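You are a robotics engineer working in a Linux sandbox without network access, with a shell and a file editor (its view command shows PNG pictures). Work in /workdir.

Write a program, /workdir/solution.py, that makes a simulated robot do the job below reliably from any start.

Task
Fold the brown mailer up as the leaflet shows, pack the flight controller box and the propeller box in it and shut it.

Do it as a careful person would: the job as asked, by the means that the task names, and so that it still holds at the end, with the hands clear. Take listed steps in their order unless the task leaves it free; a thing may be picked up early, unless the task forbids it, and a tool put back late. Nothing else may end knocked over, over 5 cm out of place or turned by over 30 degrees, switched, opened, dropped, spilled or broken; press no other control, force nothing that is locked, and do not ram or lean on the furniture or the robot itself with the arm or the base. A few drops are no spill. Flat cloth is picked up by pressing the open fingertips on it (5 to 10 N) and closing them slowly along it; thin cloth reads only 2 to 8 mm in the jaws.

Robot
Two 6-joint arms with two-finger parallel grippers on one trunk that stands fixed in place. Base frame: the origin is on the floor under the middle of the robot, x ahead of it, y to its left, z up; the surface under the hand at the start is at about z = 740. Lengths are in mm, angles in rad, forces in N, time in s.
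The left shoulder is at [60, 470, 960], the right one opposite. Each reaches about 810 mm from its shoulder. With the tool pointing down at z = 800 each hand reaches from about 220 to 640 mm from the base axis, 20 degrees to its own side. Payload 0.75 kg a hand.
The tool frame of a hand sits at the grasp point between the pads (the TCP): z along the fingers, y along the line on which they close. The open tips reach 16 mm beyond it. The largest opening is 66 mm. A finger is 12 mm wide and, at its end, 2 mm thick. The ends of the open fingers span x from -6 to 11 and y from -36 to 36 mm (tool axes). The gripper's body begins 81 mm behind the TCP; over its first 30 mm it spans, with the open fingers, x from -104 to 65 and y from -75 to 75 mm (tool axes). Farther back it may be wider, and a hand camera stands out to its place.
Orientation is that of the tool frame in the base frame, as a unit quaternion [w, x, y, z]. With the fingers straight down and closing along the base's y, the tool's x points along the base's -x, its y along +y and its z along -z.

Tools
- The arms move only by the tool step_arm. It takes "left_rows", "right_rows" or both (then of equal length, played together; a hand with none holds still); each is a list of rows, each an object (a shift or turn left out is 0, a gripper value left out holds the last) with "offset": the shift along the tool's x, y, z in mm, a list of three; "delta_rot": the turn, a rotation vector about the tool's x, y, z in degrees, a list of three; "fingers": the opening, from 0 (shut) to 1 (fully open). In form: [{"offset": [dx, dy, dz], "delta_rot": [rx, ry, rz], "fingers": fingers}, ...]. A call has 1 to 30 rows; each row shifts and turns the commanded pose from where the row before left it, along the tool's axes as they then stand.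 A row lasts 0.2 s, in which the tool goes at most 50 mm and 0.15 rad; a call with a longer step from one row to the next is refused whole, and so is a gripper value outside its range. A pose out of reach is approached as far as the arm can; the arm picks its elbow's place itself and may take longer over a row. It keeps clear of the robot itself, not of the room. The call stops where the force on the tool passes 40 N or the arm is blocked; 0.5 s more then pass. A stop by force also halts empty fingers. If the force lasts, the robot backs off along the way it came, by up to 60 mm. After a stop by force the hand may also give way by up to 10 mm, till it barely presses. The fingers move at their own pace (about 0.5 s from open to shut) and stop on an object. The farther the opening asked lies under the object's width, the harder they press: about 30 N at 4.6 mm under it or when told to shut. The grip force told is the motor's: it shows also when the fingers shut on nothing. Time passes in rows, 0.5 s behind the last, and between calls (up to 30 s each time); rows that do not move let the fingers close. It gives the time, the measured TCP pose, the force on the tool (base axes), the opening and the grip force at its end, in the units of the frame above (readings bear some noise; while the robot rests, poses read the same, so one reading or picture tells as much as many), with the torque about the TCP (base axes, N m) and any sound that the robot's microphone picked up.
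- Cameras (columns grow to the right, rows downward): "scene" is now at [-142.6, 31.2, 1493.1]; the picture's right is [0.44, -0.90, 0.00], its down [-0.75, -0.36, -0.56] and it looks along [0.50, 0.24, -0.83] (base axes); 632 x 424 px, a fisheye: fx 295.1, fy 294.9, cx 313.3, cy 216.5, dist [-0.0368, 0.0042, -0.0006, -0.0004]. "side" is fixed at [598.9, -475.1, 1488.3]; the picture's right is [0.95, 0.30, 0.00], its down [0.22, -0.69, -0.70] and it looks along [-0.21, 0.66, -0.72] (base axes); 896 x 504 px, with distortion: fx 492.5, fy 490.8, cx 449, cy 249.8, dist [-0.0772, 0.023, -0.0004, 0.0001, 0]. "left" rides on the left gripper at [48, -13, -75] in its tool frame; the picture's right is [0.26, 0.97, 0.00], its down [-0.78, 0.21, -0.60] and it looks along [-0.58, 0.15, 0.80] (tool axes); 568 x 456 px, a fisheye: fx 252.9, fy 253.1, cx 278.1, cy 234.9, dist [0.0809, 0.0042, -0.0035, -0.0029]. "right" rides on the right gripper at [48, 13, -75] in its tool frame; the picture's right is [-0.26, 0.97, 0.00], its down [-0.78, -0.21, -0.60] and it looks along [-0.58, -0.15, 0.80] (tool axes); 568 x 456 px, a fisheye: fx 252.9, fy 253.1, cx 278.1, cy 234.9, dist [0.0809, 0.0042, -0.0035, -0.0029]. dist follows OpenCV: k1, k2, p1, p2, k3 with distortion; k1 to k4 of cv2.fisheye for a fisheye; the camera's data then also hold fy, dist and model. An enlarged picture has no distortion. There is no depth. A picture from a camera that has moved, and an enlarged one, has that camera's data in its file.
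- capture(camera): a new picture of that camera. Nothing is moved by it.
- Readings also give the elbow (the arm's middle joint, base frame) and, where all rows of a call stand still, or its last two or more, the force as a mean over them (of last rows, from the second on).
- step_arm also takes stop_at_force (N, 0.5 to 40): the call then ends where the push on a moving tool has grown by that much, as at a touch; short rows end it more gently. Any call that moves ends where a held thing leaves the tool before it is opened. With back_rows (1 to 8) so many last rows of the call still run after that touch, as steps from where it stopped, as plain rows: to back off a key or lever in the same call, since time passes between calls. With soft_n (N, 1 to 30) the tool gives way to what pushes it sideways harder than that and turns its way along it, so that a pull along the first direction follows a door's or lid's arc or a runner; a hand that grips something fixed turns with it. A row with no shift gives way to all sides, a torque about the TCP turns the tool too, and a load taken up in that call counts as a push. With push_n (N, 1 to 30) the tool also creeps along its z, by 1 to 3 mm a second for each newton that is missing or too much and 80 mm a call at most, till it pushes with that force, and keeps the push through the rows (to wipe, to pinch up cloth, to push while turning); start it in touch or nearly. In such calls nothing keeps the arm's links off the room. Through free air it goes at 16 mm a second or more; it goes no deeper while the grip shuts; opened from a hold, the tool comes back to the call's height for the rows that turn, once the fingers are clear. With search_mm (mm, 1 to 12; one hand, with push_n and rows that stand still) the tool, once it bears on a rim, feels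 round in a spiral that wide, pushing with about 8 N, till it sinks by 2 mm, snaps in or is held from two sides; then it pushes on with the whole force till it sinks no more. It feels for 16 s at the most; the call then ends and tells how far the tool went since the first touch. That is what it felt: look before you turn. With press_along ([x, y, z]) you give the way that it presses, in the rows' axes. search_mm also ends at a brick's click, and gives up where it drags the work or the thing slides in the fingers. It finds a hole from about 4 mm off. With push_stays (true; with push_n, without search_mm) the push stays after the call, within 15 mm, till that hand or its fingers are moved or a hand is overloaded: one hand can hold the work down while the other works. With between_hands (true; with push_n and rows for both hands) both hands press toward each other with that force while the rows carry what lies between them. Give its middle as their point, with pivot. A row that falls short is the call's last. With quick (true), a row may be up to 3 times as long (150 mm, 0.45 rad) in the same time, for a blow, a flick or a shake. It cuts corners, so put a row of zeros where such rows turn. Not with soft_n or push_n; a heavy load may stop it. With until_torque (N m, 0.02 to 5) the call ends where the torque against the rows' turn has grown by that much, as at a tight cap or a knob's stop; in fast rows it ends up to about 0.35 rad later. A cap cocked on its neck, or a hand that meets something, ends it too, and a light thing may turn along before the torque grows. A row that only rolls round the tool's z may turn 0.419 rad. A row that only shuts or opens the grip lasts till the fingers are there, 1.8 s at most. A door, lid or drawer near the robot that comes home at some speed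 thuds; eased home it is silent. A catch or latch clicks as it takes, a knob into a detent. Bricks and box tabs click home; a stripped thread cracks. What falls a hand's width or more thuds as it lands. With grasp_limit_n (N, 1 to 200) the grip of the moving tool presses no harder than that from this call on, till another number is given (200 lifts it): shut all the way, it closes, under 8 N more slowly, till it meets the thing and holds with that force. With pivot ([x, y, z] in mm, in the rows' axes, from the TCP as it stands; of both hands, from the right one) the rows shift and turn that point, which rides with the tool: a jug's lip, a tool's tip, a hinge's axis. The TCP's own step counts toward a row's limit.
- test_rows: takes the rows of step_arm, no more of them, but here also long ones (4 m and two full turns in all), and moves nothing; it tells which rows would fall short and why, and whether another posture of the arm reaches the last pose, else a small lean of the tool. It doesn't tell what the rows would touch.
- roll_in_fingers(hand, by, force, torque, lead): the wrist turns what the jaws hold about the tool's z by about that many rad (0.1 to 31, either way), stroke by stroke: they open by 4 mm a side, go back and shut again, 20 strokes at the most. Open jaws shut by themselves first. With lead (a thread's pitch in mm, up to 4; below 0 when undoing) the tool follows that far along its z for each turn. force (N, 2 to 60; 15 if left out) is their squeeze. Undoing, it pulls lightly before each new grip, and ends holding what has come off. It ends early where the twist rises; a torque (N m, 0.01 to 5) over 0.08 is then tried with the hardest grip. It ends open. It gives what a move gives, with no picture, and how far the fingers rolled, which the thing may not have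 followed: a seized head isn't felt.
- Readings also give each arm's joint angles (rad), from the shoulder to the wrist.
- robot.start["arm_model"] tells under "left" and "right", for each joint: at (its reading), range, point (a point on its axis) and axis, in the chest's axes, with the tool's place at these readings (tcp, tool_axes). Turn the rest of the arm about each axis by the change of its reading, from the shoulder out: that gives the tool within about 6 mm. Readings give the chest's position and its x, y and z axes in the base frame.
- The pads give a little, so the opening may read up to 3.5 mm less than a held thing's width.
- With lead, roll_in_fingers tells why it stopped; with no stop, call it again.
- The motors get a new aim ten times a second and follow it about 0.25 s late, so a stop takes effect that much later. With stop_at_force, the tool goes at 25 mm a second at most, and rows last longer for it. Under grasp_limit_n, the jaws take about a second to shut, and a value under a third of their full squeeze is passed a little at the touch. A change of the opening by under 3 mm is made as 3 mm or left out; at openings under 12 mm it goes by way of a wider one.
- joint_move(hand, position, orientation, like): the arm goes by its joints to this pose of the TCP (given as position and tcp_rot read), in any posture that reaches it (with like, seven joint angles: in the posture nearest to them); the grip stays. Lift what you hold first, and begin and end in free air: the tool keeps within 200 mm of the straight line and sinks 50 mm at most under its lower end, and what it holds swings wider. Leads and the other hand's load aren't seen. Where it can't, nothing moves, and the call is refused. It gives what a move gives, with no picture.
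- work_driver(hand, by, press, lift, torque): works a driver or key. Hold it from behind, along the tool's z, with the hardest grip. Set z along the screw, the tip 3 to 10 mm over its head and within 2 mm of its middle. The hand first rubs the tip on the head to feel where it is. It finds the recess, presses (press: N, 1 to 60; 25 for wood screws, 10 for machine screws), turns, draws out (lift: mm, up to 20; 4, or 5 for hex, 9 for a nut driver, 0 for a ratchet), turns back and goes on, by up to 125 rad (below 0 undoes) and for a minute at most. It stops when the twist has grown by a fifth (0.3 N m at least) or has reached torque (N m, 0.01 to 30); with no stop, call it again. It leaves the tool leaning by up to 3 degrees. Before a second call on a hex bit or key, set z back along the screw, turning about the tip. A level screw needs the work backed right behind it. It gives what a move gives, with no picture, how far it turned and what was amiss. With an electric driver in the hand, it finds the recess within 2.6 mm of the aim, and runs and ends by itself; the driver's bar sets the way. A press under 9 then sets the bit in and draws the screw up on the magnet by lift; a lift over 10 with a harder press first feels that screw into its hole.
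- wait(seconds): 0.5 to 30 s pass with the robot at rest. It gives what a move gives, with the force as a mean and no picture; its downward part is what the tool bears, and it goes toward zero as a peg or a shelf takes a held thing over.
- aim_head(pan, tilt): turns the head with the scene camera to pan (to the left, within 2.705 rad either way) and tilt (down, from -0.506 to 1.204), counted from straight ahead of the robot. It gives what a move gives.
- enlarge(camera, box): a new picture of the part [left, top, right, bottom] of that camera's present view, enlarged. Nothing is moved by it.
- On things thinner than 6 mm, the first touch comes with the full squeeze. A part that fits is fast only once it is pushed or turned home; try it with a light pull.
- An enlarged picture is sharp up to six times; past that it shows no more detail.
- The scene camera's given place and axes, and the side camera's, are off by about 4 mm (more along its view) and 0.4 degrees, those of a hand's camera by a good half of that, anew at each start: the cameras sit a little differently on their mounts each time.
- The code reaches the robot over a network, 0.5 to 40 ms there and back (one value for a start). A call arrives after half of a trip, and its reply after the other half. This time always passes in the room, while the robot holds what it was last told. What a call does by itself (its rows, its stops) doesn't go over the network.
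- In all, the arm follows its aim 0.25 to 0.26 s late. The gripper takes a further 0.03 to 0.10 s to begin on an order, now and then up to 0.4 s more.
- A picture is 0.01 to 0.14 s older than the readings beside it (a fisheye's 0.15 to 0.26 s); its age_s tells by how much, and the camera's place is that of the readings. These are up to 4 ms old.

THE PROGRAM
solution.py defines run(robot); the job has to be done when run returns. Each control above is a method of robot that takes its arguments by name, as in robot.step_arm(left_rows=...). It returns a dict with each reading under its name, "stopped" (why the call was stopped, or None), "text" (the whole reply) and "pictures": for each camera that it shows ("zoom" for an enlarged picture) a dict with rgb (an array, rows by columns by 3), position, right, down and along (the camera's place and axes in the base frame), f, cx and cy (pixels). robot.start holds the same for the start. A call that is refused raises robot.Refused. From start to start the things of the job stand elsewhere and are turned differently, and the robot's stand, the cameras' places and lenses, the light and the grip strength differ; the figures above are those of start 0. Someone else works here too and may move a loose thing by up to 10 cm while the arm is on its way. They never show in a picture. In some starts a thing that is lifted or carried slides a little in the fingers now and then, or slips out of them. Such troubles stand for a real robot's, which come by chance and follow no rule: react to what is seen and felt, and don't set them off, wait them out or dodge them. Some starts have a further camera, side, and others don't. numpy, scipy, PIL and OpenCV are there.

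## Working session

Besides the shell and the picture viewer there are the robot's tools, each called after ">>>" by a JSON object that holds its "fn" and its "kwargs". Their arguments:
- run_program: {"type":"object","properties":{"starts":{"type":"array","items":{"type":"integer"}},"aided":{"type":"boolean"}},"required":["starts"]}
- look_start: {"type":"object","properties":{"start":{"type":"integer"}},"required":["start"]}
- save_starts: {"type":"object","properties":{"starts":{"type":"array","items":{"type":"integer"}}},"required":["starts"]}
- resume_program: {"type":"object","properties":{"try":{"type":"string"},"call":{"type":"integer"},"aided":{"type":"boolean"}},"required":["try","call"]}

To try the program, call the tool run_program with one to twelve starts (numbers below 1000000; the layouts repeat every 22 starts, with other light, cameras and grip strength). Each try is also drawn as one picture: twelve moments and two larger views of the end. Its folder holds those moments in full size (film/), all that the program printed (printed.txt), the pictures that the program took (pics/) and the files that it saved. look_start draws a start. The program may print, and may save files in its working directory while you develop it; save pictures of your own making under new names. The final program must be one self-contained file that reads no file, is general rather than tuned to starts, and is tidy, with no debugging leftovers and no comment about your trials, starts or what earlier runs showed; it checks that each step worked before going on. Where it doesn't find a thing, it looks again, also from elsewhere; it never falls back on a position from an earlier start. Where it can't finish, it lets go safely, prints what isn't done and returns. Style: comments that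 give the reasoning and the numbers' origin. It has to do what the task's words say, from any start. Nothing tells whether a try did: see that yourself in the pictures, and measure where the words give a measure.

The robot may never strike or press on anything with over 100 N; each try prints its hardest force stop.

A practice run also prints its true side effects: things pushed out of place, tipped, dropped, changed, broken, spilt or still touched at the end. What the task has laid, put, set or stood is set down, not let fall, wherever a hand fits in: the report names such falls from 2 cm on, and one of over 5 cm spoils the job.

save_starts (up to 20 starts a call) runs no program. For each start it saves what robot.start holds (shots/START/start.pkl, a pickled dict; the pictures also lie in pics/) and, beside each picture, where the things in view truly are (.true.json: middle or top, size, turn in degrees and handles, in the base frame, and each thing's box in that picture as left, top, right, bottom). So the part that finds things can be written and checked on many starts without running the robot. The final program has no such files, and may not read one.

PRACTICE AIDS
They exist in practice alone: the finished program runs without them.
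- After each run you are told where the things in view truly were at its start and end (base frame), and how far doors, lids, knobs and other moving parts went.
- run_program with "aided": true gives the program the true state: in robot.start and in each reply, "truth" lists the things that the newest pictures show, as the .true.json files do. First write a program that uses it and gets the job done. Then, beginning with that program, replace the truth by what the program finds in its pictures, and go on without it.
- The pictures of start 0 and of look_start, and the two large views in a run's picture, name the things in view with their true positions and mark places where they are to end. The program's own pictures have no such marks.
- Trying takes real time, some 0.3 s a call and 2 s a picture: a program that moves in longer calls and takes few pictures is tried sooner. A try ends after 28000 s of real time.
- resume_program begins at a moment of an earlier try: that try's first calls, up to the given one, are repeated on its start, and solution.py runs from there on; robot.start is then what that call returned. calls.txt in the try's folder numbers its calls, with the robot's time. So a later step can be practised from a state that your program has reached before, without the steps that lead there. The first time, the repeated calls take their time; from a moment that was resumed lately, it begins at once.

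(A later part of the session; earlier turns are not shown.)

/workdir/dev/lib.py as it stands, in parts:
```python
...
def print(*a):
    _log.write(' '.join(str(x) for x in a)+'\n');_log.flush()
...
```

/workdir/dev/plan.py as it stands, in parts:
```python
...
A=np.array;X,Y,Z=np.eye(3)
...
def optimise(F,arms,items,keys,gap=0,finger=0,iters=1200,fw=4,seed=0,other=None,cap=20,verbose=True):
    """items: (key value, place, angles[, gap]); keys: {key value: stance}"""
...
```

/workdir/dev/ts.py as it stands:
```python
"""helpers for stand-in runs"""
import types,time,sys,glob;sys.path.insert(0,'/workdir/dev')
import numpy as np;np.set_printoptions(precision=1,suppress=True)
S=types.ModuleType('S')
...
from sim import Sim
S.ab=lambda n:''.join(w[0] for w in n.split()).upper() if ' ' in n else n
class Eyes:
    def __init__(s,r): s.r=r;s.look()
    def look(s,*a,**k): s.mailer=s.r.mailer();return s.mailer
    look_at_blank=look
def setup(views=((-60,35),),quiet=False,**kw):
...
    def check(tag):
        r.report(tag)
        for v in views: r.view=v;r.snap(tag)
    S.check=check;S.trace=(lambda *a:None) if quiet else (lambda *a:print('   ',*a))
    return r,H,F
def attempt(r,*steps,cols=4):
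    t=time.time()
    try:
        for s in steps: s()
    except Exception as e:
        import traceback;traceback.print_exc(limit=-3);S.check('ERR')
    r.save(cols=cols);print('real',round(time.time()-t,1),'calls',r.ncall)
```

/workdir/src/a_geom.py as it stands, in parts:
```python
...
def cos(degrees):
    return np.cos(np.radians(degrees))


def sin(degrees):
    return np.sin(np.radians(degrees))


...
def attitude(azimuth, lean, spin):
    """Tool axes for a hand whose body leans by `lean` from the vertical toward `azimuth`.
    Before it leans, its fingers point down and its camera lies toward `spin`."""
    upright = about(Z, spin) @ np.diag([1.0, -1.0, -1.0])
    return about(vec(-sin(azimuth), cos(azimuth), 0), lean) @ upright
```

```bash
cd /workdir; cat src/d_eyes.py; cat dev/h.py dev/b.sh dev/r.sh
```

```text
# ---------------------------------------------------------------------------------------------
# Seeing. The mailer's outline is fitted to the edges in the pictures. While the blank lies flat it
# also serves as a target that calibrates the joints and the cameras' mounts.
# ---------------------------------------------------------------------------------------------
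# Spread of the unknowns: per arm six joint zeros and the camera's mount (shift, turn), then the
# head camera's mount. The joint zeros make up the "2 to 6 degrees" of the robot's description.
ARM_SPREAD = np.r_[0.03, 0.01, 0.01, 0.07, 0.03, 0.07, [2.5] * 3, [0.003] * 3]
SETUP_SPREAD = np.r_[ARM_SPREAD, ARM_SPREAD, [5.0] * 3, [0.007] * 3]
PICTURE_SPREAD = np.r_[[0.3] * 3, [0.001] * 3]          # what is left unexplained in a single picture


class View:
    """A picture with its lens, and the pose that its camera truly had."""

    def __init__(self, picture, arm=None, reading=None):
        self.picture, self.arm = picture, arm
        self.q = arm.read_joints(reading) if arm else None
        self.read_tool = arm.read_pose(reading) if arm else None
        self.rgb = gaussian_filter(picture["rgb"].astype(np.float32), (0.7, 0.7, 0))
        self.warmth = self.rgb[..., 0] - self.rgb[..., 2]      # the card is orange, the room grey
        self.light = self.rgb.mean(axis=2)
        self.columns = slice(24, 30) if arm is None else slice(0, 12) if arm.side < 0 else slice(12, 24)

    def locate(self, setup, slack=np.zeros(6)):
        """Set the camera's pose; returns how it moves (shift, turn) with each unknown of the setup."""
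        told = self.picture
        place, axes = np.array(told["position"]), np.array([told["right"], told["down"], told["along"]]).T
        own = setup[self.columns]
        if self.arm is None:
            place, axes, moves = place + own[:3], turn(own[3:]) @ axes, np.eye(6)
        else:
            read_tip, read_tool = self.read_tool
            tip, tool, jacobian, _ = self.arm.chain(self.q + own[:6])
            place = tip + tool @ (read_tool.T @ (place - read_tip) + own[6:9])
            axes = tool @ turn(own[9:]) @ read_tool.T @ axes
            jacobian[:3] += np.cross(jacobian[3:].T, place - tip).T
            moves = np.hstack([jacobian, np.kron(np.eye(2), tool)])
        self.place, self.axes = place + slack[:3], turn(slack[3:]) @ axes
        return moves

    def project(self, points):
        told = self.picture
        x, y, z = np.moveaxis((points - self.place) @ self.axes, -1, 0)
        if told.get("model") == "fisheye":
            radius = np.hypot(x, y) + 1e-9
            angle = np.arctan2(radius, z)
            scale = angle * np.polyval(np.r_[told["dist"][::-1], 1], angle ** 2) / radius
        else:
            scale = 1 / np.maximum(z, 1e-3)
        return np.stack([told["cx"] + told["f"] * x * scale,
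                         told["cy"] + told.get("fy", told["f"]) * y * scale], axis=-1)

    def shows(self, pixels, border=4):
        height, width = self.light.shape
        return np.all((pixels > border) & (pixels < vec(width, height) - 1 - border), axis=-1)

    @staticmethod
    def sample(image, pixels):
        return map_coordinates(image, [pixels[..., 1], pixels[..., 0]], order=1, mode="nearest")

    def from_above(self, corner, size, step):
        """The colours on a level plane as a map, rows along x and columns along y, from `corner` on."""
        cells = np.indices((int(size[0] / step), int(size[1] / step), 1))[..., 0]
        pixels = self.project(corner + step * np.moveaxis(cells, 0, -1))
        colours = np.dstack([self.sample(self.rgb[..., k], pixels) for k in range(3)])
        return colours * self.shows(pixels, 0)[..., None]


def inside(outline, points, margin=0.0):
    """Which points lie within the outline's convex hull, or up to `margin` outside it."""
    hull = cv2.convexHull(outline.astype(np.float32))[:, 0]
    sides = np.roll(hull, -1, axis=0) - hull
    normals = np.c_[sides[:, 1], -sides[:, 0]] / np.linalg.norm(sides, axis=1)[:, None]
    return (points @ normals.T - np.sum(hull * normals, axis=1)).max(axis=-1) < margin


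def rim_points(panel, spacing=5.0):
    """Points along a panel's outline on the flat blank, with the direction out of the panel at each."""
    points, normals = [], []
    corners = panel.outline
    sense = np.sign(cv2.contourArea(corners.astype(np.float32), oriented=True))
    for a, b in zip(corners, np.roll(corners, -1, axis=0)):
        count = int(np.linalg.norm(b - a) / spacing) if np.linalg.norm(b - a) > 8 else 0
        for share in (np.arange(count) + 0.5) / max(count, 1):
            points.append(vec(*(a + share * (b - a)), CARD / 2))
            normals.append(sense * np.cross(unit(vec(*(b - a), 0)), Z))
    return np.array(points), np.array(normals)


RIMS = {name: rim_points(panel) for name, panel in PANELS.items()}


def depth_of_card(frames, eye, points):
    """For the ray from the eye through each point: at what multiple of that way it first meets card."""
    nearest = np.full(len(points), np.inf)
    for name, (rotation, shift) in frames.items():
        start, rays = (eye - shift) @ rotation, (points - eye) @ rotation
        share = (CARD / 2 - start[2]) / (rays[:, 2] + 1e-12)
        hit = (share > 0) & inside(PANELS[name].outline, start[:2] + share[:, None] * rays[:, :2], 0.3)
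        nearest = np.where(hit, np.minimum(nearest, share), nearest)
    return nearest


class Edges:
    """The parts of the mailer's outline that a view should show, and where the picture has them."""

    def __init__(self, mailer, view, names=PANELS):
        frames = mailer.panel_frames()
        owner, points, outward, across = [], [], [], []
        for name in names:
            rotation, shift = frames[name]
            owner += [name] * len(RIMS[name][0])
            points.append(RIMS[name][0] @ rotation.T + shift)
            outward.append(RIMS[name][1] @ rotation.T)
            across.append(np.tile(rotation[:, 2], (len(points[-1]), 1)))
        points, outward, across = map(np.vstack, (points, outward, across))
        # Of the two corners of a card's edge, the one that lies farther out is its silhouette.
        sight = points - view.place
        distance = np.linalg.norm(sight, axis=1)
        out = np.cross(np.cross(outward, across), sight)
        out *= (np.sign(np.sum(out * outward, axis=1)) / np.linalg.norm(out, axis=1))[:, None]
        points = points + across * np.sign(np.sum(out * across, axis=1))[:, None] * CARD / 2
        # An edge shows if what lies just beyond it is the room, or other card well behind it.
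        beyond = (depth_of_card(frames, view.place, points + 2.5 * out) - 1) * distance
        hidden = (depth_of_card(frames, view.place, points - 1.0 * out) - 1) * distance < -12
        pixels = view.project(points)
        keep = (beyond > 12) & ~hidden & view.shows(pixels)
        self.view, self.owner = view, np.array(owner)[keep]
        self.points, self.pixels, self.on_card = points[keep], pixels[keep], np.isfinite(beyond[keep])
        along = view.project(self.points + np.cross(outward, across)[keep]) - self.pixels
        normals = np.c_[along[:, 1], -along[:, 0]] / np.linalg.norm(along, axis=1)[:, None]
        outwards = np.sum(normals * (view.project(self.points + out[keep]) - self.pixels), axis=1)
        self.normals, self.scale = normals * np.sign(outwards)[:, None], np.abs(outwards)   # px per mm

    def contrast(self, reach):
        """Edge strength across each edge point, every half pixel up to `reach` pixels either way, and
        whether the robot, which is nearly black, is in the way there."""
        steps = np.arange(-reach - 3, reach + 3.01, 0.5)
        probes = self.pixels[:, None] + steps[None, :, None] * self.normals[:, None]
        warmth, light = View.sample(self.view.warmth, probes), View.sample(self.view.light, probes)
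        strength = warmth[:, 4:-8] - warmth[:, 8:-4]
        strength[self.on_card] = 1.5 * np.abs(light[:, 4:-8] - light[:, 8:-4])[self.on_card]
        dark = np.minimum(light[:, 12:], light[:, :-12]) < 45
        return steps[6:-6], strength * ~dark, dark

    def search(self, reach_mm):
        """The offset in pixels of the best edge near each point, and whether there is one."""
        reach = np.clip(reach_mm * self.scale, 2.5, 40)
        steps, strength, _ = self.contrast(int(np.ceil(reach.max(initial=3))))
        nearness = np.maximum(0, 1 - 0.35 * (steps / reach[:, None]) ** 2) * (np.abs(steps) <= reach[:, None])
        rows, best = np.arange(len(reach)), np.clip(np.argmax(strength * nearness, axis=1), 1, len(steps) - 2)
        before, peak, after = (strength[rows, best + k] for k in (-1, 0, 1))
        fine = np.clip((before - after) / np.minimum(before - 2 * peak + after, -1e-6), -2, 2) / 4
        return steps[best] + fine, (peak > 9) & (peak >= before) & (peak >= after)


def fit(mailer, views, setup, setup_weight, spread, reaches):
    """Least-squares fit of the mailer, and of the setup if its weight (inverse covariance) is given, to
    the edges in the views. spread is how far off each of x, y, heading and the creases may be at first.
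    Returns the mailer, the setup, its new weight and the share of the outline that was found."""
    start = np.r_[setup, mailer.origin[:2], mailer.heading, [mailer.angles[c] for c in CREASES],
                  np.zeros(6 * len(views))]
    first_slack = len(start) - 6 * len(views)
    prior = np.diag(np.r_[np.full(30, 1e-7), spread, np.tile(PICTURE_SPREAD, len(views))] ** -2.0)
    if setup_weight is not None:
        prior[:30, :30] = setup_weight
    state = start.copy()
    for reach in reaches:
        mailer = Mailer(*state[30:33], dict(zip(CREASES, state[33:first_slack])))
        frames, blocks, offsets, widths, tally = mailer.panel_frames(), [], [], [], []
        for k, view in enumerate(views):
            slack = slice(first_slack + 6 * k, first_slack + 6 * k + 6)
            moves = view.locate(state[:30], state[slack])
            edges = Edges(mailer, view)
            offset, found = edges.search(reach)
            # pull: how the edge moves across itself in the picture as its point moves in space
            pull = np.stack([np.sum((view.project(edges.points + 0.1 * axis) - edges.pixels) * edges.normals, axis=1)
                             for axis in (X, Y, Z)], axis=1) / 0.1
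            block = np.zeros((len(pull), len(state)))
            block[:, slack] = -np.hstack([pull, np.cross(edges.points - view.place, pull)])
            block[:, view.columns] = block[:, slack] @ moves
            block[:, 30:32] = pull[:, :2]
            block[:, 32] = np.radians(np.cross(edges.points - mailer.origin, pull)[:, 2])
            for column, crease in enumerate(CREASES, 33):
                rotation, shift = frames[crease]
                lever = edges.points - (rotation @ PANELS[crease].pivot + shift)
                swing = np.radians(np.cross(lever, pull) @ (rotation @ PANELS[crease].axis))
                block[:, column] = swing * np.isin(edges.owner, CARRIED[crease])
            blocks.append(block[found])
            offsets.append(offset[found])
            widths.append(np.maximum(0.6, reach * edges.scale[found] / 5))
            clear = ~edges.contrast(1)[2].any(axis=1) & ~edges.on_card
            tally.append((found & (np.abs(offset) < 1 + edges.scale))[clear])
        block, offset, width = np.vstack(blocks), np.concatenate(offsets), np.concatenate(widths)
        change = np.zeros(len(state))
        for _ in range(6):                  # Cauchy weights keep false edges from pulling
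            weight = 1 / (width ** 2 + (offset - block @ change) ** 2) / 2
            normal = prior + (block.T * weight) @ block
            change = np.linalg.solve(normal, prior @ (start - state) + block.T @ (weight * offset))
        state = state + change
    mailer = Mailer(*state[30:33], dict(zip(CREASES, state[33:first_slack])))
    tally = np.concatenate(tally)
    return mailer, state[:30], np.linalg.inv(np.linalg.inv(normal)[:30, :30]), tally.sum() / (len(tally) + 10)


MAP_CORNER, MAP_SIZE, MAP_STEP = vec(-150, -450, TABLE + CARD), (1150, 1250), 4.0


def warmth_map(view):
    """How orange the table looks from above, whatever the brightness, and where it is in sight."""
    colours = view.from_above(MAP_CORNER, MAP_SIZE, MAP_STEP)
    return (colours[..., 0] - colours[..., 2]) / (colours.sum(axis=2) + 30), colours.mean(axis=2) > 45


def spot(mailer, view, shades, headings):
    """A first guess at the mailer's place: where its silhouette best covers what is card-coloured."""
    (warmth, seen), (grey, orange), half = warmth_map(view), shades, 80
    card = (np.clip(2 * (warmth - grey) / (orange - grey) - 1, -1, 1) * seen).astype(np.float32)
    best = (-np.inf, None)
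    for heading in headings:
        shape = np.zeros((2 * half + 1, 2 * half + 1), np.uint8)
        for corners in Mailer(*mailer.origin[:2], heading, mailer.angles).corners().values():
            rays = corners - view.place
            cells = (view.place + rays * (MAP_CORNER[2] - view.place[2]) / rays[:, 2:] - mailer.origin) / MAP_STEP + half
            cv2.fillPoly(shape, [np.round(cells[:, 1::-1]).astype(np.int32)], 1)
        pattern = 2.0 * shape - cv2.dilate(shape, np.ones((13, 13)))
        score = cv2.matchTemplate(card, pattern.astype(np.float32), cv2.TM_CCORR)
        if score.max() > best[0]:
            cell = np.array(np.unravel_index(score.argmax(), score.shape))
            best = score.max(), Mailer(*(MAP_CORNER[:2] + MAP_STEP * (cell + half)), heading, mailer.angles)
    return best[1]


def scan(mailer, view, crease, angles):
    """Of these angles of one crease, the one at which the picture best shows the edges that go with it."""
    scores = []
    for angle in angles:
        edges = Edges(Mailer(*mailer.origin[:2], mailer.heading, mailer.angles | {crease: angle}), view)
        _, strength, dark = edges.contrast(2)
        scores.append(np.sum((np.minimum(strength.max(axis=1), 30) - 12) * ~dark.any(axis=1)))
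    return angles[int(np.argmax(scores))]


class Eyes:
    """Takes pictures and keeps the calibration and the estimate of the mailer up to date."""

    def __init__(self, hands):
        self.hands, self.robot = hands, hands.robot
        self.setup, self.weight = np.zeros(30), np.diag(SETUP_SPREAD ** -2.0)
        self.mailer = self.shades = None
        # The head stays turned this way, so that its camera's error stays the same.
        self.robot.aim_head(pan=0.2, tilt=0.95)
        hands.wait(1)
        self.wide = View(self.robot.capture(camera="scene")["pictures"]["scene"])

    def head_view(self, place, half):
        """An enlarged picture that reaches `half` mm to each side of a place."""
        self.wide.locate(self.setup)
        middle = self.wide.project(place)
        reach = half * self.wide.picture["f"] / np.linalg.norm(place - self.wide.place)
        size = self.wide.light.shape[::-1]
        box = np.r_[np.clip(middle - reach, 0, size), np.clip(middle + reach, 0, size)]
        view = View(self.robot.enlarge(camera="scene", box=[int(k) for k in box])["pictures"]["zoom"])
        view.locate(self.setup)
        return view

    def hand_view(self, arm):
        view = View(self.robot.capture(camera=arm.name)["pictures"][arm.name], arm, self.hands.reading)
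        view.locate(self.setup)
        return view

    def find_blank(self):
        """Look for the flat blank all over the work area. Returns whether its outline was seen."""
        view = self.head_view(vec(400, 150, TABLE), 370)
        # The light may have any cast, so the table's and the card's colour are taken from the work area.
        warmth, seen = (image[95:190, 60:250] for image in warmth_map(view))
        self.shades = np.percentile(warmth[seen], [25, 93])
        guess = spot(Mailer(370, 150, 0), view, self.shades, range(-180, 180, 3))
        self.mailer, _, _, share = fit(guess, [view], self.setup, self.weight,
                                       np.r_[20, 20, 5, np.full(len(CREASES), 0.01)], (12, 8, 5, 3, 2))
        self.mailer.angles = dict.fromkeys(CREASES, 0.0)
        return share > 0.35

    def calibrate(self, views):
        """Learn the setup from views of the flat blank. Returns whether they agreed with each other."""
        mailer, setup, weight, share = fit(self.mailer, views, self.setup, self.weight,
                                           np.r_[8, 8, 2, np.full(len(CREASES), 0.01)],
                                           (25, 16, 10, 6, 4, 2.5, 2))
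        trace("calibrate", share, mailer.origin, mailer.heading, setup[:6] * 1e3, setup[12:18] * 1e3)
        if share > 0.55:
            self.mailer, self.setup, self.weight = Mailer(*mailer.origin[:2], mailer.heading), setup, weight
            self.hands.left.zero, self.hands.right.zero = setup[:6], setup[12:18]
        return share > 0.55

    def look(self, expected=None):
        """See where the mailer lies now, for it may have slid or been moved, and how far the creases
        that have just been worked on are from the angles expected of them."""
        expected = expected or {}
        known = self.mailer
        guess = Mailer(*known.origin[:2], known.heading, known.angles | expected)
        flat = known.angles["back"] == 0
        view = self.head_view(known.origin + known.axes @ (vec(0, 70, 0) if flat else vec(0, 20, 60)), 320 if flat else 250)
        self.mailer, share = self.match(guess, view, expected)
        trace("look", share, self.mailer.origin[:2], self.mailer.heading, ' '.join(f'{ab(c)}={a:.0f}' for c, a in self.mailer.angles.items() if abs(a) > 2.5))
        if share < 0.35:
            raise Trouble("the mailer is no longer seen")

    def match(self, guess, view, loose):
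        spread = np.r_[20, 20, 5, [15 if c in loose else 4 if guess.angles[c] else 1e-6 for c in CREASES]]
        placed = spot(guess, view, self.shades, guess.heading + np.arange(-45, 46, 3))
        results = []
        for mailer in (guess, placed):
            rough = fit(mailer, [view], self.setup, None, np.r_[20, 20, 5, np.full(len(CREASES), 1e-6)], (12, 8, 5))[0]
            mailer = Mailer(*rough.origin[:2], rough.heading, guess.angles)
            for crease in loose:
                mailer.angles[crease] = scan(mailer, view, crease, np.arange(-29.5, 125, 4))
            mailer, _, _, share = fit(mailer, [view], self.setup, None, spread, (5, 3, 2))
            mailer.angles = {c: a if guess.angles[c] else 0.0 for c, a in mailer.angles.items()}
            results.append((mailer, share))
        return max(results, key=lambda result: result[1])

# ---- dev harness ----
import threading, os, pickle, time, traceback, builtins
np.set_printoptions(precision=1, suppress=True, linewidth=200)
def trace(*a):
    with open('log.txt','a') as f: builtins.print(*[round(float(x),2) if isinstance(x,(float,np.floating)) else x for x in a],file=f)
SHORT={'front wall':'front','back wall':'back','outer wall':'outer','wall top':'top','inner wall':'inner','lid wing':'wing','tuck flap':'flap','lid flap':'flap'}
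def ab(n): return ''.join(w[0] for w in n.split()).upper() if ' ' in n else n
class Proxy:
    def __init__(s,r,n): s.r=r;s.n=n;s.start=r.start;s.Refused=r.Refused;s.things=[];s.t=0
    def __getattr__(s,name):
        f=getattr(s.r,name)
        def call(**k):
            s.n+=1;r=f(**k);t=r.get('truth');s.t=r.get('time_s',s.t)
            if t and r.get('pictures'): s.things=t['things'] if isinstance(t,dict) else t
            if r.get('stopped'): trace('  STOP call',s.n,r['stopped'])
            if name=='step_arm' and any(w in r.get('text','') for w in('short','reach','meet','could not')): trace('  SHORT call',s.n,[l[:300] for l in r['text'].split('\n') if any(w in l for w in('short','reach','meet','could not'))])
            if 'click' in r.get('text','') or 'thud' in r.get('text',''): trace('  SOUND call',s.n,[l for l in r['text'].split('\n') if 'click' in l or 'thud' in l])
            return r
        return call
    def truth(s):
        ang={};M=None;other={}
        for x in s.things:
            n=x['name']
            if n=='brown mailer': M=x
            elif 'now' in x and n.startswith('brown'):
                n=n[13:]
                for a,b in SHORT.items(): n=n.replace(a,b)
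                ang[n]=x['now']
            elif n.endswith(' box'): other[n]=x
        return M,ang,other
class Dev:
    def __init__(s,robot,watch,state=None):
        global check,D
        t=threading.Timer(watch,lambda:os._exit(3));t.daemon=True;t.start();D=s;s.k=0;s.t0=time.time()
        st=pickle.load(open(state,'rb')) if state else None
        s.r=Proxy(robot,st['n'] if st else 0);check=s.check;s.side='side' in robot.start.get('pictures',{}) or bool(st and st['side'])
        s.H=Hands.__new__(Hands)
        if st:
            s.H.robot,s.H.reading=s.r,st['reading']
            for h in('left','right'):
                a=Arm.__new__(Arm);a.__dict__.update(st[h]);setattr(s.H,h,a)
            s.E=Eyes.__new__(Eyes);s.E.__dict__.update(st['eyes']);s.E.hands,s.E.robot=s.H,s.r;s.E.mailer=Mailer(*st['mailer']);s.E.wide=View(st['wide'])
            if 'shades' not in st['eyes']:
                s.E.wide.locate(s.E.setup);w,k=(im[95:190,60:250] for im in warmth_map(s.E.wide));s.E.shades=np.percentile(w[k],[25,93]);s.E.mailer.angles=dict.fromkeys(CREASES,0.)
        else:
            s.H=Hands(s.r);s.E=Eyes(s.H)
        if st: s.E.mailer.angles={c:a if abs(a)>2.5 or c in('lid',) and st['mailer'][3]['back']>5 else 0. for c,a in s.E.mailer.angles.items()}
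        s.F=WORKER(s.H,s.E)
    def stage(s,name):
        m=s.E.mailer
        pickle.dump(dict(n=s.r.n,reading=s.H.reading,left=s.H.left.__dict__,right=s.H.right.__dict__,side=s.side,wide=s.E.wide.picture,mailer=(*m.origin[:2],m.heading,m.angles),
            eyes={k:v for k,v in s.E.__dict__.items() if k not in('hands','robot','mailer','wide')}),open(f'st_{name}.pkl','wb'))
        trace(f'== stage {name} call {s.r.n} t{s.r.t:.0f} real {time.time()-s.t0:.0f}')
    def check(s,tag,half=190,z=40,side=False):
        v=s.E.head_view(s.E.mailer.origin+s.E.mailer.axes@vec(0,20,z),half);M,ang,other=s.r.truth();ims=[v.picture['rgb']]
        if side and s.side:
            if not hasattr(s,'sv'): s.sv=s.r.capture(camera='side')['pictures']['side']
            w=View(s.sv);w.locate(np.zeros(30));p=s.E.mailer.origin+z*Z;c=w.project(p);k=half*s.sv['f']/np.linalg.norm(p-w.place)
            ims.append(s.r.enlarge(camera='side',box=[int(x) for x in np.r_[np.clip(c-k,0,[896,504]),np.clip(c+k,0,[896,504])]])['pictures']['zoom']['rgb'])
            M2,a2,o2=s.r.truth();M=M or M2;ang=a2|ang;other=o2|other
        for im in ims:
            im=cv2.resize(np.ascontiguousarray(im[...,::-1]),(420,420),interpolation=cv2.INTER_AREA);cv2.putText(im,tag,(4,16),0,.55,(0,255,255),1,cv2.LINE_AA);cv2.imwrite(f'chk{s.k:03d}.png',im);s.k+=1
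        pickle.dump(dict(pic=v.picture,setup=s.E.setup,shades=s.E.shades,est=(*s.E.mailer.origin[:2],s.E.mailer.heading,s.E.mailer.angles),M=M,ang=ang,other=other,tag=tag,reading={k:x for k,x in s.H.reading.items() if k!='truth'}),open(f'obs{s.r.n:04d}.pkl','wb'))
        s.ang=ang;s.M=M
        trace(f'[{tag}]',M and f"M{M['centre']} y{M['yaw']} t{M['tilt']}",' '.join(f'{ab(n)}={a:.0f}' for n,a in ang.items() if abs(a)>1.5),s.tips())
    def tips(s):
        out=''
        for a in s.F.arms:
            p=s.F.tip(a);want=s.E.mailer.local(a.true_pose(a.q)[0])*vec(a.side,1,1)
            if p[0]<300: out+=f" | {a.name[0]} {p.round(0)} e{(p-want).round(0)} F{(s.E.mailer.axes.T@np.array(s.H.reading[a.name+'_contact_force'])*vec(a.side,1,1)).round(0)} g{s.H.gap(a):.0f}"
        return out.replace('.','').replace('  ',' ')
    def do(s,*steps):
        try:
            for f in steps:
                (getattr(s.F,f) if isinstance(f,str) else f)();s.stage(f if isinstance(f,str) else f.__name__)
        except Exception:
            trace(traceback.format_exc(limit=-4));s.check('ERR')

def probe(arm,*poses):
    rows=[];p0,r0=arm.command
    for P in poses:
        q=arm.joints_for(P.place,P.axes)
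        if q is None: return 'no IK'
        p,r=arm.chain(q)[:2];rows.append({'offset':(r0.T@(p-TIP*r[:,2]-p0+TIP*r0[:,2])).tolist(),'delta_rot':np.degrees(rotvec_of(r0.T@r)).tolist()});p0,r0=p,r
    return D.r.r.test_rows(**{arm.name+'_rows':rows})['text']

def angle(name):
    v=D.E.head_view(D.E.mailer.origin+D.E.mailer.axes@(PANELS[name].pivot*1.3+vec(0,PANELS[name].outline[:,1].mean(),0)),60);return D.r.truth()[1].get(name)
#!/bin/bash
# dev build: b.sh 'body of run'
cd /workdir; (cat src/[a-y]_*.py dev/h.py; echo; cat ${2:-/dev/null}; echo "WORKER = [c for c in list(globals().values()) if isinstance(c, type) and issubclass(c, Worker)][-1]"; echo "def run(robot):"; echo "    $1") > solution.py; python3 -m py_compile solution.py && date
#!/bin/bash
# r.sh run cols scale [first count] : montage of check pictures + log
cd /workdir/runs/$1*; f=$(ls chk*.png 2>/dev/null| tail -n +${4:-1} | head -${5:-99}); [ -n "$f" ] && python3 - $2 $3 $f <<'P'
import sys;sys.path.insert(0,'/workdir/dev')
from mont import mont
mont(sys.argv[3:],int(sys.argv[1]),'/workdir/view/a.png',float(sys.argv[2]),labels=[' ']*99)
P
[ -z "$4" ] && cat log.txt; date
```

```bash
cd /workdir; cat dev/plan.py; cat dev/p3.py; ls runs | tail -20
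```

```text
"""static clearance of a gripper pose, and search for stances"""
from ts import *
from ts import S
from scipy.spatial import ConvexHull
import cv2
A=np.array;X,Y,Z=np.eye(3)
def grid(o,step=6):
    lo,hi=o.min(0),o.max(0);g=np.stack(np.meshgrid(np.arange(lo[0],hi[0],step*2),np.arange(lo[1],hi[1],step*2)),-1).reshape(-1,2)
    g=[p for p in g if cv2.pointPolygonTest(o.astype(np.float32),tuple(map(float,p)),False)>0]
    for a,b in zip(o,np.roll(o,-1,0)): g+=list(np.linspace(a,b,int(np.linalg.norm(b-a)/step)+2))
    return np.c_[A(g),np.full(len(g),1.4)]
PTS={n:grid(p.outline) for n,p in S.PANELS.items()}
def cloud(M):
    fr=M.panel_frames();return np.vstack([PTS[n]@fr[n][0].T+fr[n][1] for n in PTS])
def boxes(sg): return A([[[-24,-76,-115],[14,76,-90]],[[-42,-30,-150],[20,30,-115]],[[-118,-21,-156],[-63,21,-112]],[[-70,-12,-150],[-40,12,-130]],[[36,13*sg-14,-112],[65,13*sg+14,-85]],[[-30,-30,-246],[30,30,-150]]],float)
FV=A([(x,y,z) for z,xs,ys in((-14,(-10,8),(1.5,7)),(-58,(-28,21),(6,27)),(-69,(-32,24),(7.5,28)),(-92,(-24,14),(7.5,28))) for x in xs for y in ys],float)
FE=np.unique(ConvexHull(FV).equations.round(4),axis=0)
def corners(sg): return A([[b[i,0],b[j,1],b[k,2]] for b in boxes(sg) for i in(0,1) for j in(0,1) for k in(0,1)])
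COR={s:corners(s) for s in(-1,1)};BOX={s:boxes(s) for s in(-1,1)}
def hand_points(arm,pose):
    P=[np.stack(np.meshgrid(*[np.linspace(b[0,i],b[1,i],int((b[1,i]-b[0,i])/18)+2) for i in range(3)]),-1).reshape(-1,3) for b in BOX[arm.side]]
    for t in(-1,1): P.append((FV+[0,pose.gap/2,0])*[1,t,1]);P.append(A([[0,t*pose.gap/2,0]]))
    return np.vstack(P)@pose.axes.T+pose.place
def clear(arm,pose,pts):
    """joint margin, body clearance, finger shaft clearance"""
    q=arm.solve(pose.place,pose.axes)
    if q is None: return -1,-50,-50,None
    jm=min((q-S.JOINT_RANGE[:,0]).min(),((S.JOINT_RANGE[:,1]-q)*A([1,3,1,1,1,1])).min())
    L=(pts-pose.place)@pose.axes;L=L[(np.abs(L[:,1])<105)&(L[:,2]<5)&(L[:,0]<95)];B=BOX[arm.side]
    body=30;fing=30
    if len(L):
        d=np.maximum(B[None,:,0]-L[:,None],L[:,None]-B[None,:,1]);body=(np.linalg.norm(np.maximum(d,0),axis=2)+np.minimum(d.max(2),0)).min()
        K=L.copy();K[:,1]=np.abs(K[:,1])-pose.gap/2;fing=(K@FE[:,:3].T+FE[:,3]).max(1).min()
    C=COR[arm.side]@pose.axes.T+pose.place
    body=min(body,(C[:,2]-743-16*((C[:,1]<-160)|(C[:,1]>400))).min(),np.maximum(C[:,0]-185,C[:,2]-860).min())
    W=pose.place-216*pose.axes[:,2];body=min(body,max(W[0]-208,W[2]-960))
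    return jm,body,fing,q
def search(F,arm,items,gap=0,finger=0,other=None,fixed=False,n=1500,seed=0,fw=4,show=4,x0=None):
    """items: (place, angles); the stance runs linearly from first to last"""
    M=F.mailer;clouds=[]
    for p,ang in items:
        c=cloud(S.Mailer(M.origin[0],M.origin[1],M.heading,ang))
        clouds.append(c if other is None else np.vstack([c,hand_points(F.hands.other(arm),other)]))
    T=np.linspace(0,1,len(items))
    def ev(x,v=False,cut=-1e9):
        sc=[]
        for t,(p,_),c in zip(T,items,clouds):
            st=tuple(x[:3]+(0 if fixed else t)*x[3:]);jm,b,f,q=clear(arm,F.at(arm,p,st,gap,finger=finger),c);sc.append(min(jm*100,b,f*fw+4,25))
            if v: print('     ',np.round(st),'jm %.2f body %.0f finger %.1f'%(jm,b,f),None if q is None else np.array2string(q,precision=2))
            if sc[-1]<cut: return sc[-1]
        return min(sc)+.05*np.mean(sc)-.004*np.abs(x[3:]).sum()*(not fixed)
    rng=np.random.default_rng(seed);pop=[]
    for i in range(n):
        x=np.r_[rng.uniform([-180,0,-180],[180,85,180]),rng.normal(size=3)*[30,15,30]] if x0 is None else A(x0)+rng.normal(size=6)*12
        pop.append((ev(x,cut=-25),x))
    pop.sort(key=lambda a:-a[0]);out=[]
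    for s,x in pop[:show*2]:
        s=ev(x)
        for i in range(260):
            y=x+rng.normal(size=6)*(14 if i<100 else 4)*(rng.random(6)<.5);e=ev(y,cut=s-2)
            if e>s: s,x=e,y
        out.append((s,x))
    out.sort(key=lambda a:-a[0])
    for s,x in out[:show]: print('  score %.1f'%s,np.round(x[:3]),'' if fixed else np.round(x[:3]+x[3:]))
    ev(out[0][1],True);return out[0][1]
def view(F,arm,items,stances,gap=0,finger=0,other=None):
    M=F.mailer
    for t,(p,ang) in zip(np.linspace(0,1,len(items)),items):
        c=cloud(S.Mailer(M.origin[0],M.origin[1],M.heading,ang))
        if other is not None: c=np.vstack([c,hand_points(F.hands.other(arm),other)])
        st=tuple(A(stances[0])*(1-t)+A(stances[-1])*t);jm,b,f,q=clear(arm,F.at(arm,p,st,gap,finger=finger),c)
        print('     ',np.round(p),np.round(st),'jm %.2f body %.0f finger %.1f'%(jm,b,f),None if q is None else np.array2string(q,precision=2))
def optimise(F,arms,items,keys,gap=0,finger=0,iters=1200,fw=4,seed=0,other=None,cap=20,verbose=True):
    """items: (key value, place, angles[, gap]); keys: {key value: stance}"""
    M=F.mailer;cl={}
    for arm in arms:
        cl[arm]=[cloud(S.Mailer(M.origin[0],M.origin[1],M.heading,it[2])) for it in items]
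        if other is not None: cl[arm]=[np.vstack([c,hand_points(F.hands.other(arm),F.at(F.hands.other(arm),*other))]) for c in cl[arm]]
    K=list(keys)
    def ev(x,v=False,cut=-1e9):
        tab=dict(zip(K,map(tuple,x)));tot=0;rows=[]
        for arm in arms:
            q0=None
            for i,(it,c) in enumerate(zip(items,cl[arm])):
                st=S.blend(it[0],tab);jm,b,f,q=clear(arm,F.at(arm,it[1],st,it[3] if len(it)>3 else gap,finger=finger),c)
                s=min(jm*70,b,f*fw+8,cap);tot-=np.exp(min(-s/5,20))+.0001*(q0 is not None and q is not None and 60*np.sum((q-q0)**2)+1e5*(np.abs(q-q0).max()>2));q0=q
                if v:
                    if arm is arms[0]: rows.append(f'   {it[0]:.0f} {np.round(it[1])} {np.round(st)}')
                    rows[i]+=f' | {arm.name[0]} jm{jm:.2f} b{b:.0f} f{f:.0f}'+('' if q is None else f' q3 {q[3]:.1f} q5 {q[5]:.1f}')
                if tot<cut: return tot
        if v: print('\n'.join(rows).replace('. ',' ').replace('.]',']'))
        return tot
    rng=np.random.default_rng(seed);x=A(list(keys.values()),float);s=ev(x)
    for i in range(iters):
        y=x.copy();k=rng.integers(len(K));d=rng.normal(size=3)*[12,5,12]*rng.choice([.3,1])
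        y[k:k+rng.integers(1,3)]+=d;e=ev(y,cut=s)
        if e>s: s,x=e,y
    print('cost %.2f'%-s,{k:tuple(int(round(u)) for u in v) for k,v in zip(K,x)})
    if verbose: ev(x,True)
from plan import *
r,H,F=setup(pose=(372,90,-90))
L,R=H.left,H.right
view(F,R,[(A([170,-50,70]),{}),(A([50,-35,45]),{'back':90}),(A([20,40,3]),{'back':78}),(A([20,-20,3]),{'back':125})],[(-68,41,48)])
view(F,R,[(A([170,-20,100]),{'back':85,'front':85}),(A([40,-20,90]),{'back':85,'front':85}),(A([25,-22,3]),{'front':78,'back':85}),(A([25,24,3]),{'front':150,'back':75})],[(-40,12,85)])
022_start21
022_start6
022_start7
023_start0
023_start20
023_start7
024_start7
025_start20
025_start7
026_start7
027_start7
028_start7
029_start7
030_start7
031_start7
032_start22
032_start7
033_start7
034_start22
034_start7
```

View /workdir/start0/pics/000_side.png

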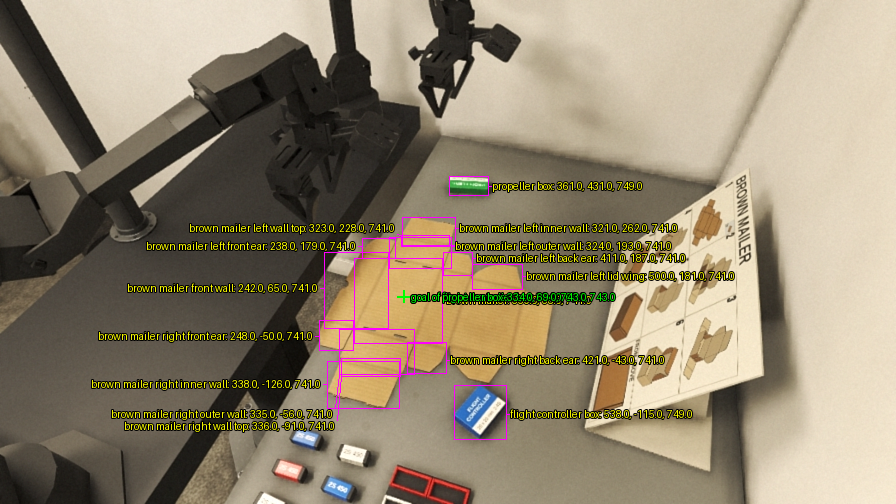

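```bash
cd /workdir/dev; cat ts.py; cat > p4.py <<'E'
from plan import *
r,H,F=setup(pose=(372,90,-90))
L,R=H.left,H.right
def state(s,side):
    th=min(s,90);ph=max(0,s-90)
    a={'back':82,'front':85,'lid':-5}
    for sd in('left','right'):
        for e in('front','back'): a[f'{sd} {e} ear']=90
    for sd in side: a|={f'{sd} outer':th,f'{sd} top':ph/2,f'{sd} inner':ph/2}
    return a
def contact(s,rho=44):
    th=min(s,90);ph=max(0,s-90);d=lambda a:A([S.cos(a),0,S.sin(a)])
    return A([93.3,0,1.4])+63.1*d(th)+6.7*d(th+ph/2)+rho*d(s)+2.5*d(s-90)
items=[]
for s in (25,45,70,90,120,150,180,200,225,250,268):
    p=contact(s);g=np.interp(s,(110,160,185),(0,60,60)) if s<=185 else 97-p[0]
    items.append((s,p+[0,-6,0],state(s,('left','right')),g));print(s,p.round(),round(g))
for fin in(1,-1):
  print(S.attitude(0,0,90)[:,1])
  break
optimise(F,[L,R],items,{25:(0,65,90),90:(0,35,90),150:(0,15,90),200:(-90,8,90),268:(-90,8,90)},finger=-1,iters=1)
optimise(F,[L,R],items,{25:(0,65,90),90:(0,35,90),150:(0,15,90),200:(-90,8,90),268:(-90,8,90)},finger=-1,iters=400)
E
time python3 p4.py
```

```text
"""helpers for stand-in runs"""
import types,time,sys,glob;sys.path.insert(0,'/workdir/dev')
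import numpy as np;np.set_printoptions(precision=1,suppress=True)
S=types.ModuleType('S')
for fn in sorted(glob.glob('/workdir/src/[a-y]_*.py')): exec(compile(open(fn).read(),fn,'exec'),S.__dict__)
from sim import Sim
S.ab=lambda n:''.join(w[0] for w in n.split()).upper() if ' ' in n else n
class Eyes:
    def __init__(s,r): s.r=r;s.look()
    def look(s,*a,**k): s.mailer=s.r.mailer();return s.mailer
    look_at_blank=look
def setup(views=((-60,35),),quiet=False,**kw):
    r=Sim(S,**kw);H=S.Hands(r);F=[c for c in S.__dict__.values() if isinstance(c,type) and issubclass(c,S.Worker)][-1](H,Eyes(r))
    def check(tag):
        r.report(tag)
        for v in views: r.view=v;r.snap(tag)
    S.check=check;S.trace=(lambda *a:None) if quiet else (lambda *a:print('   ',*a))
    return r,H,F
def attempt(r,*steps,cols=4):
    t=time.time()
    try:
        for s in steps: s()
    except Exception as e:
        import traceback;traceback.print_exc(limit=-3);S.check('ERR')
    r.save(cols=cols);print('real',round(time.time()-t,1),'calls',r.ncall)
25 [197.   0.  47.] 0
45 [176.   0.  80.] 0
70 [135.   0. 107.] 0
90 [ 96.   0. 115.] 0
120 [ 72.   0. 110.] 12
150 [53.  0. 94.] 48
180 [45.  0. 72.] 60
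200 [46.  0. 56.] 51
225 [54.  0. 38.] 43
250 [69.  0. 25.] 28
268 [83.  0. 21.] 14
[ 1. -0.  0.]
cost 27.47 {25: (0, 65, 90), 90: (0, 35, 90), 150: (0, 15, 90), 200: (-90, 8, 90), 268: (-90, 8, 90)}
   25 [197  -6  47] [ 0 65 90] | l jm0.84 b-3 f-1 q3 1.4 q5 1.9 | r jm0.86 b-3 f-1 q3 1.9 q5 2.0
   45 [176  -6  80] [ 0 56 90] | l jm0.81 b63 f-2 q3 1.3 q5 2.1 | r jm0.64 b49 f-2 q3 1.7 q5 2.3
   70 [135  -6 107] [ 0 44 90] | l jm0.48 b63 f2 q3 1.2 q5 2.5 | r jm0.07 b63 f2 q3 1.2 q5 3.0
   90 [ 96  -6 115] [ 0 35 90] | l jm0.06 b45 f5 q3 0.9 q5 3.0 | r jm0.24 b45 f5 q3 0.7 q5 -2.8
   120 [ 72  -6 110] [ 0 25 90] | l jm0.09 b37 f10 q3 0.6 q5 -2.9 | r jm0.58 b37 f10 q3 0.4 q5 -2.4
   150 [53 -6 94] [ 0 15 90] | l jm0.36 b29 f14 q3 0.3 q5 -2.7 | r jm0.75 b29 f13 q3 0.2 q5 -2.3
   180 [45 -6 72] [-54  11  90] | l jm0.55 b47 f13 q3 -0.1 q5 -2.3 | r jm0.84 b47 f13 q3 -0.1 q5 -2.1
   200 [46 -6 56] [-90   8  90] | l jm0.66 b40 f5 q3 -0.1 q5 -2.2 | r jm0.65 b40 f5 q3 -0.1 q5 -2.0
   225 [54 -6 38] [-90   8  90] | l jm0.61 b34 f5 q3 -0.2 q5 -2.2 | r jm0.70 b34 f5 q3 -0.1 q5 -2.0
   250 [69 -6 25] [-90   8  90] | l jm0.56 b31 f5 q3 -0.2 q5 -2.2 | r jm0.75 b31 f5 q3 -0.1 q5 -2.0
   268 [83 -6 21] [-90   8  90] | l jm0.54 b30 f5 q3 -0.2 q5 -2.2 | r jm0.80 b30 f4 q3 -0.1 q5 -2.0
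cost 21.12 {25: (1, 58, 86), 90: (5, 82, 122), 150: (-29, 24, 57), 200: (-38, 17, 89), 268: (-51, 8, 90)}
   25 [197  -6  47] [ 1 58 86] | l jm0.83 b11 f1 q3 1.4 q5 2.0 | r jm0.72 b11 f1 q3 1.8 q5 2.2
   45 [176  -6  80] [ 2 65 97] | l jm0.84 b39 f0 q3 1.4 q5 1.9 | r jm0.83 b28 f0 q3 1.8 q5 2.0
   70 [135  -6 107] [  3  74 111] | l jm0.87 b52 f7 q3 1.5 q5 1.7 | r jm0.94 b43 f7 q3 1.9 q5 1.8
   90 [ 96  -6 115] [  5  82 122] | l jm0.78 b38 f13 q3 1.6 q5 1.5 | r jm1.00 b38 f13 q3 2.0 q5 1.6
   120 [ 72  -6 110] [-12  53  89] | l jm0.56 b44 f13 q3 1.7 q5 2.1 | r jm0.27 b44 f14 q3 1.8 q5 2.4
   150 [53 -6 94] [-29  24  57] | l jm0.27 b61 f12 q3 0.3 q5 -2.1 | r jm0.51 b61 f12 q3 0.0 q5 -1.6
   180 [45 -6 72] [-35  20  76] | l jm0.29 b36 f8 q3 0.2 q5 -2.3 | r jm0.59 b36 f8 q3 -0.0 q5 -1.8
   200 [46 -6 56] [-38  17  89] | l jm0.33 b42 f5 q3 0.1 q5 -2.4 | r jm0.66 b41 f7 q3 -0.0 q5 -2.1
   225 [54 -6 38] [-43  14  89] | l jm0.37 b35 f6 q3 0.0 q5 -2.4 | r jm0.72 b35 f6 q3 -0.1 q5 -2.1
   250 [69 -6 25] [-48  11  90] | l jm0.42 b29 f7 q3 -0.0 q5 -2.4 | r jm0.79 b29 f5 q3 -0.1 q5 -2.1
   268 [83 -6 21] [-51   8  90] | l jm0.46 b26 f3 q3 -0.0 q5 -2.4 | r jm0.84 b26 f3 q3 -0.1 q5 -2.1
real	0m3.223s
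user	0m3.122s
sys	0m0.131s
```

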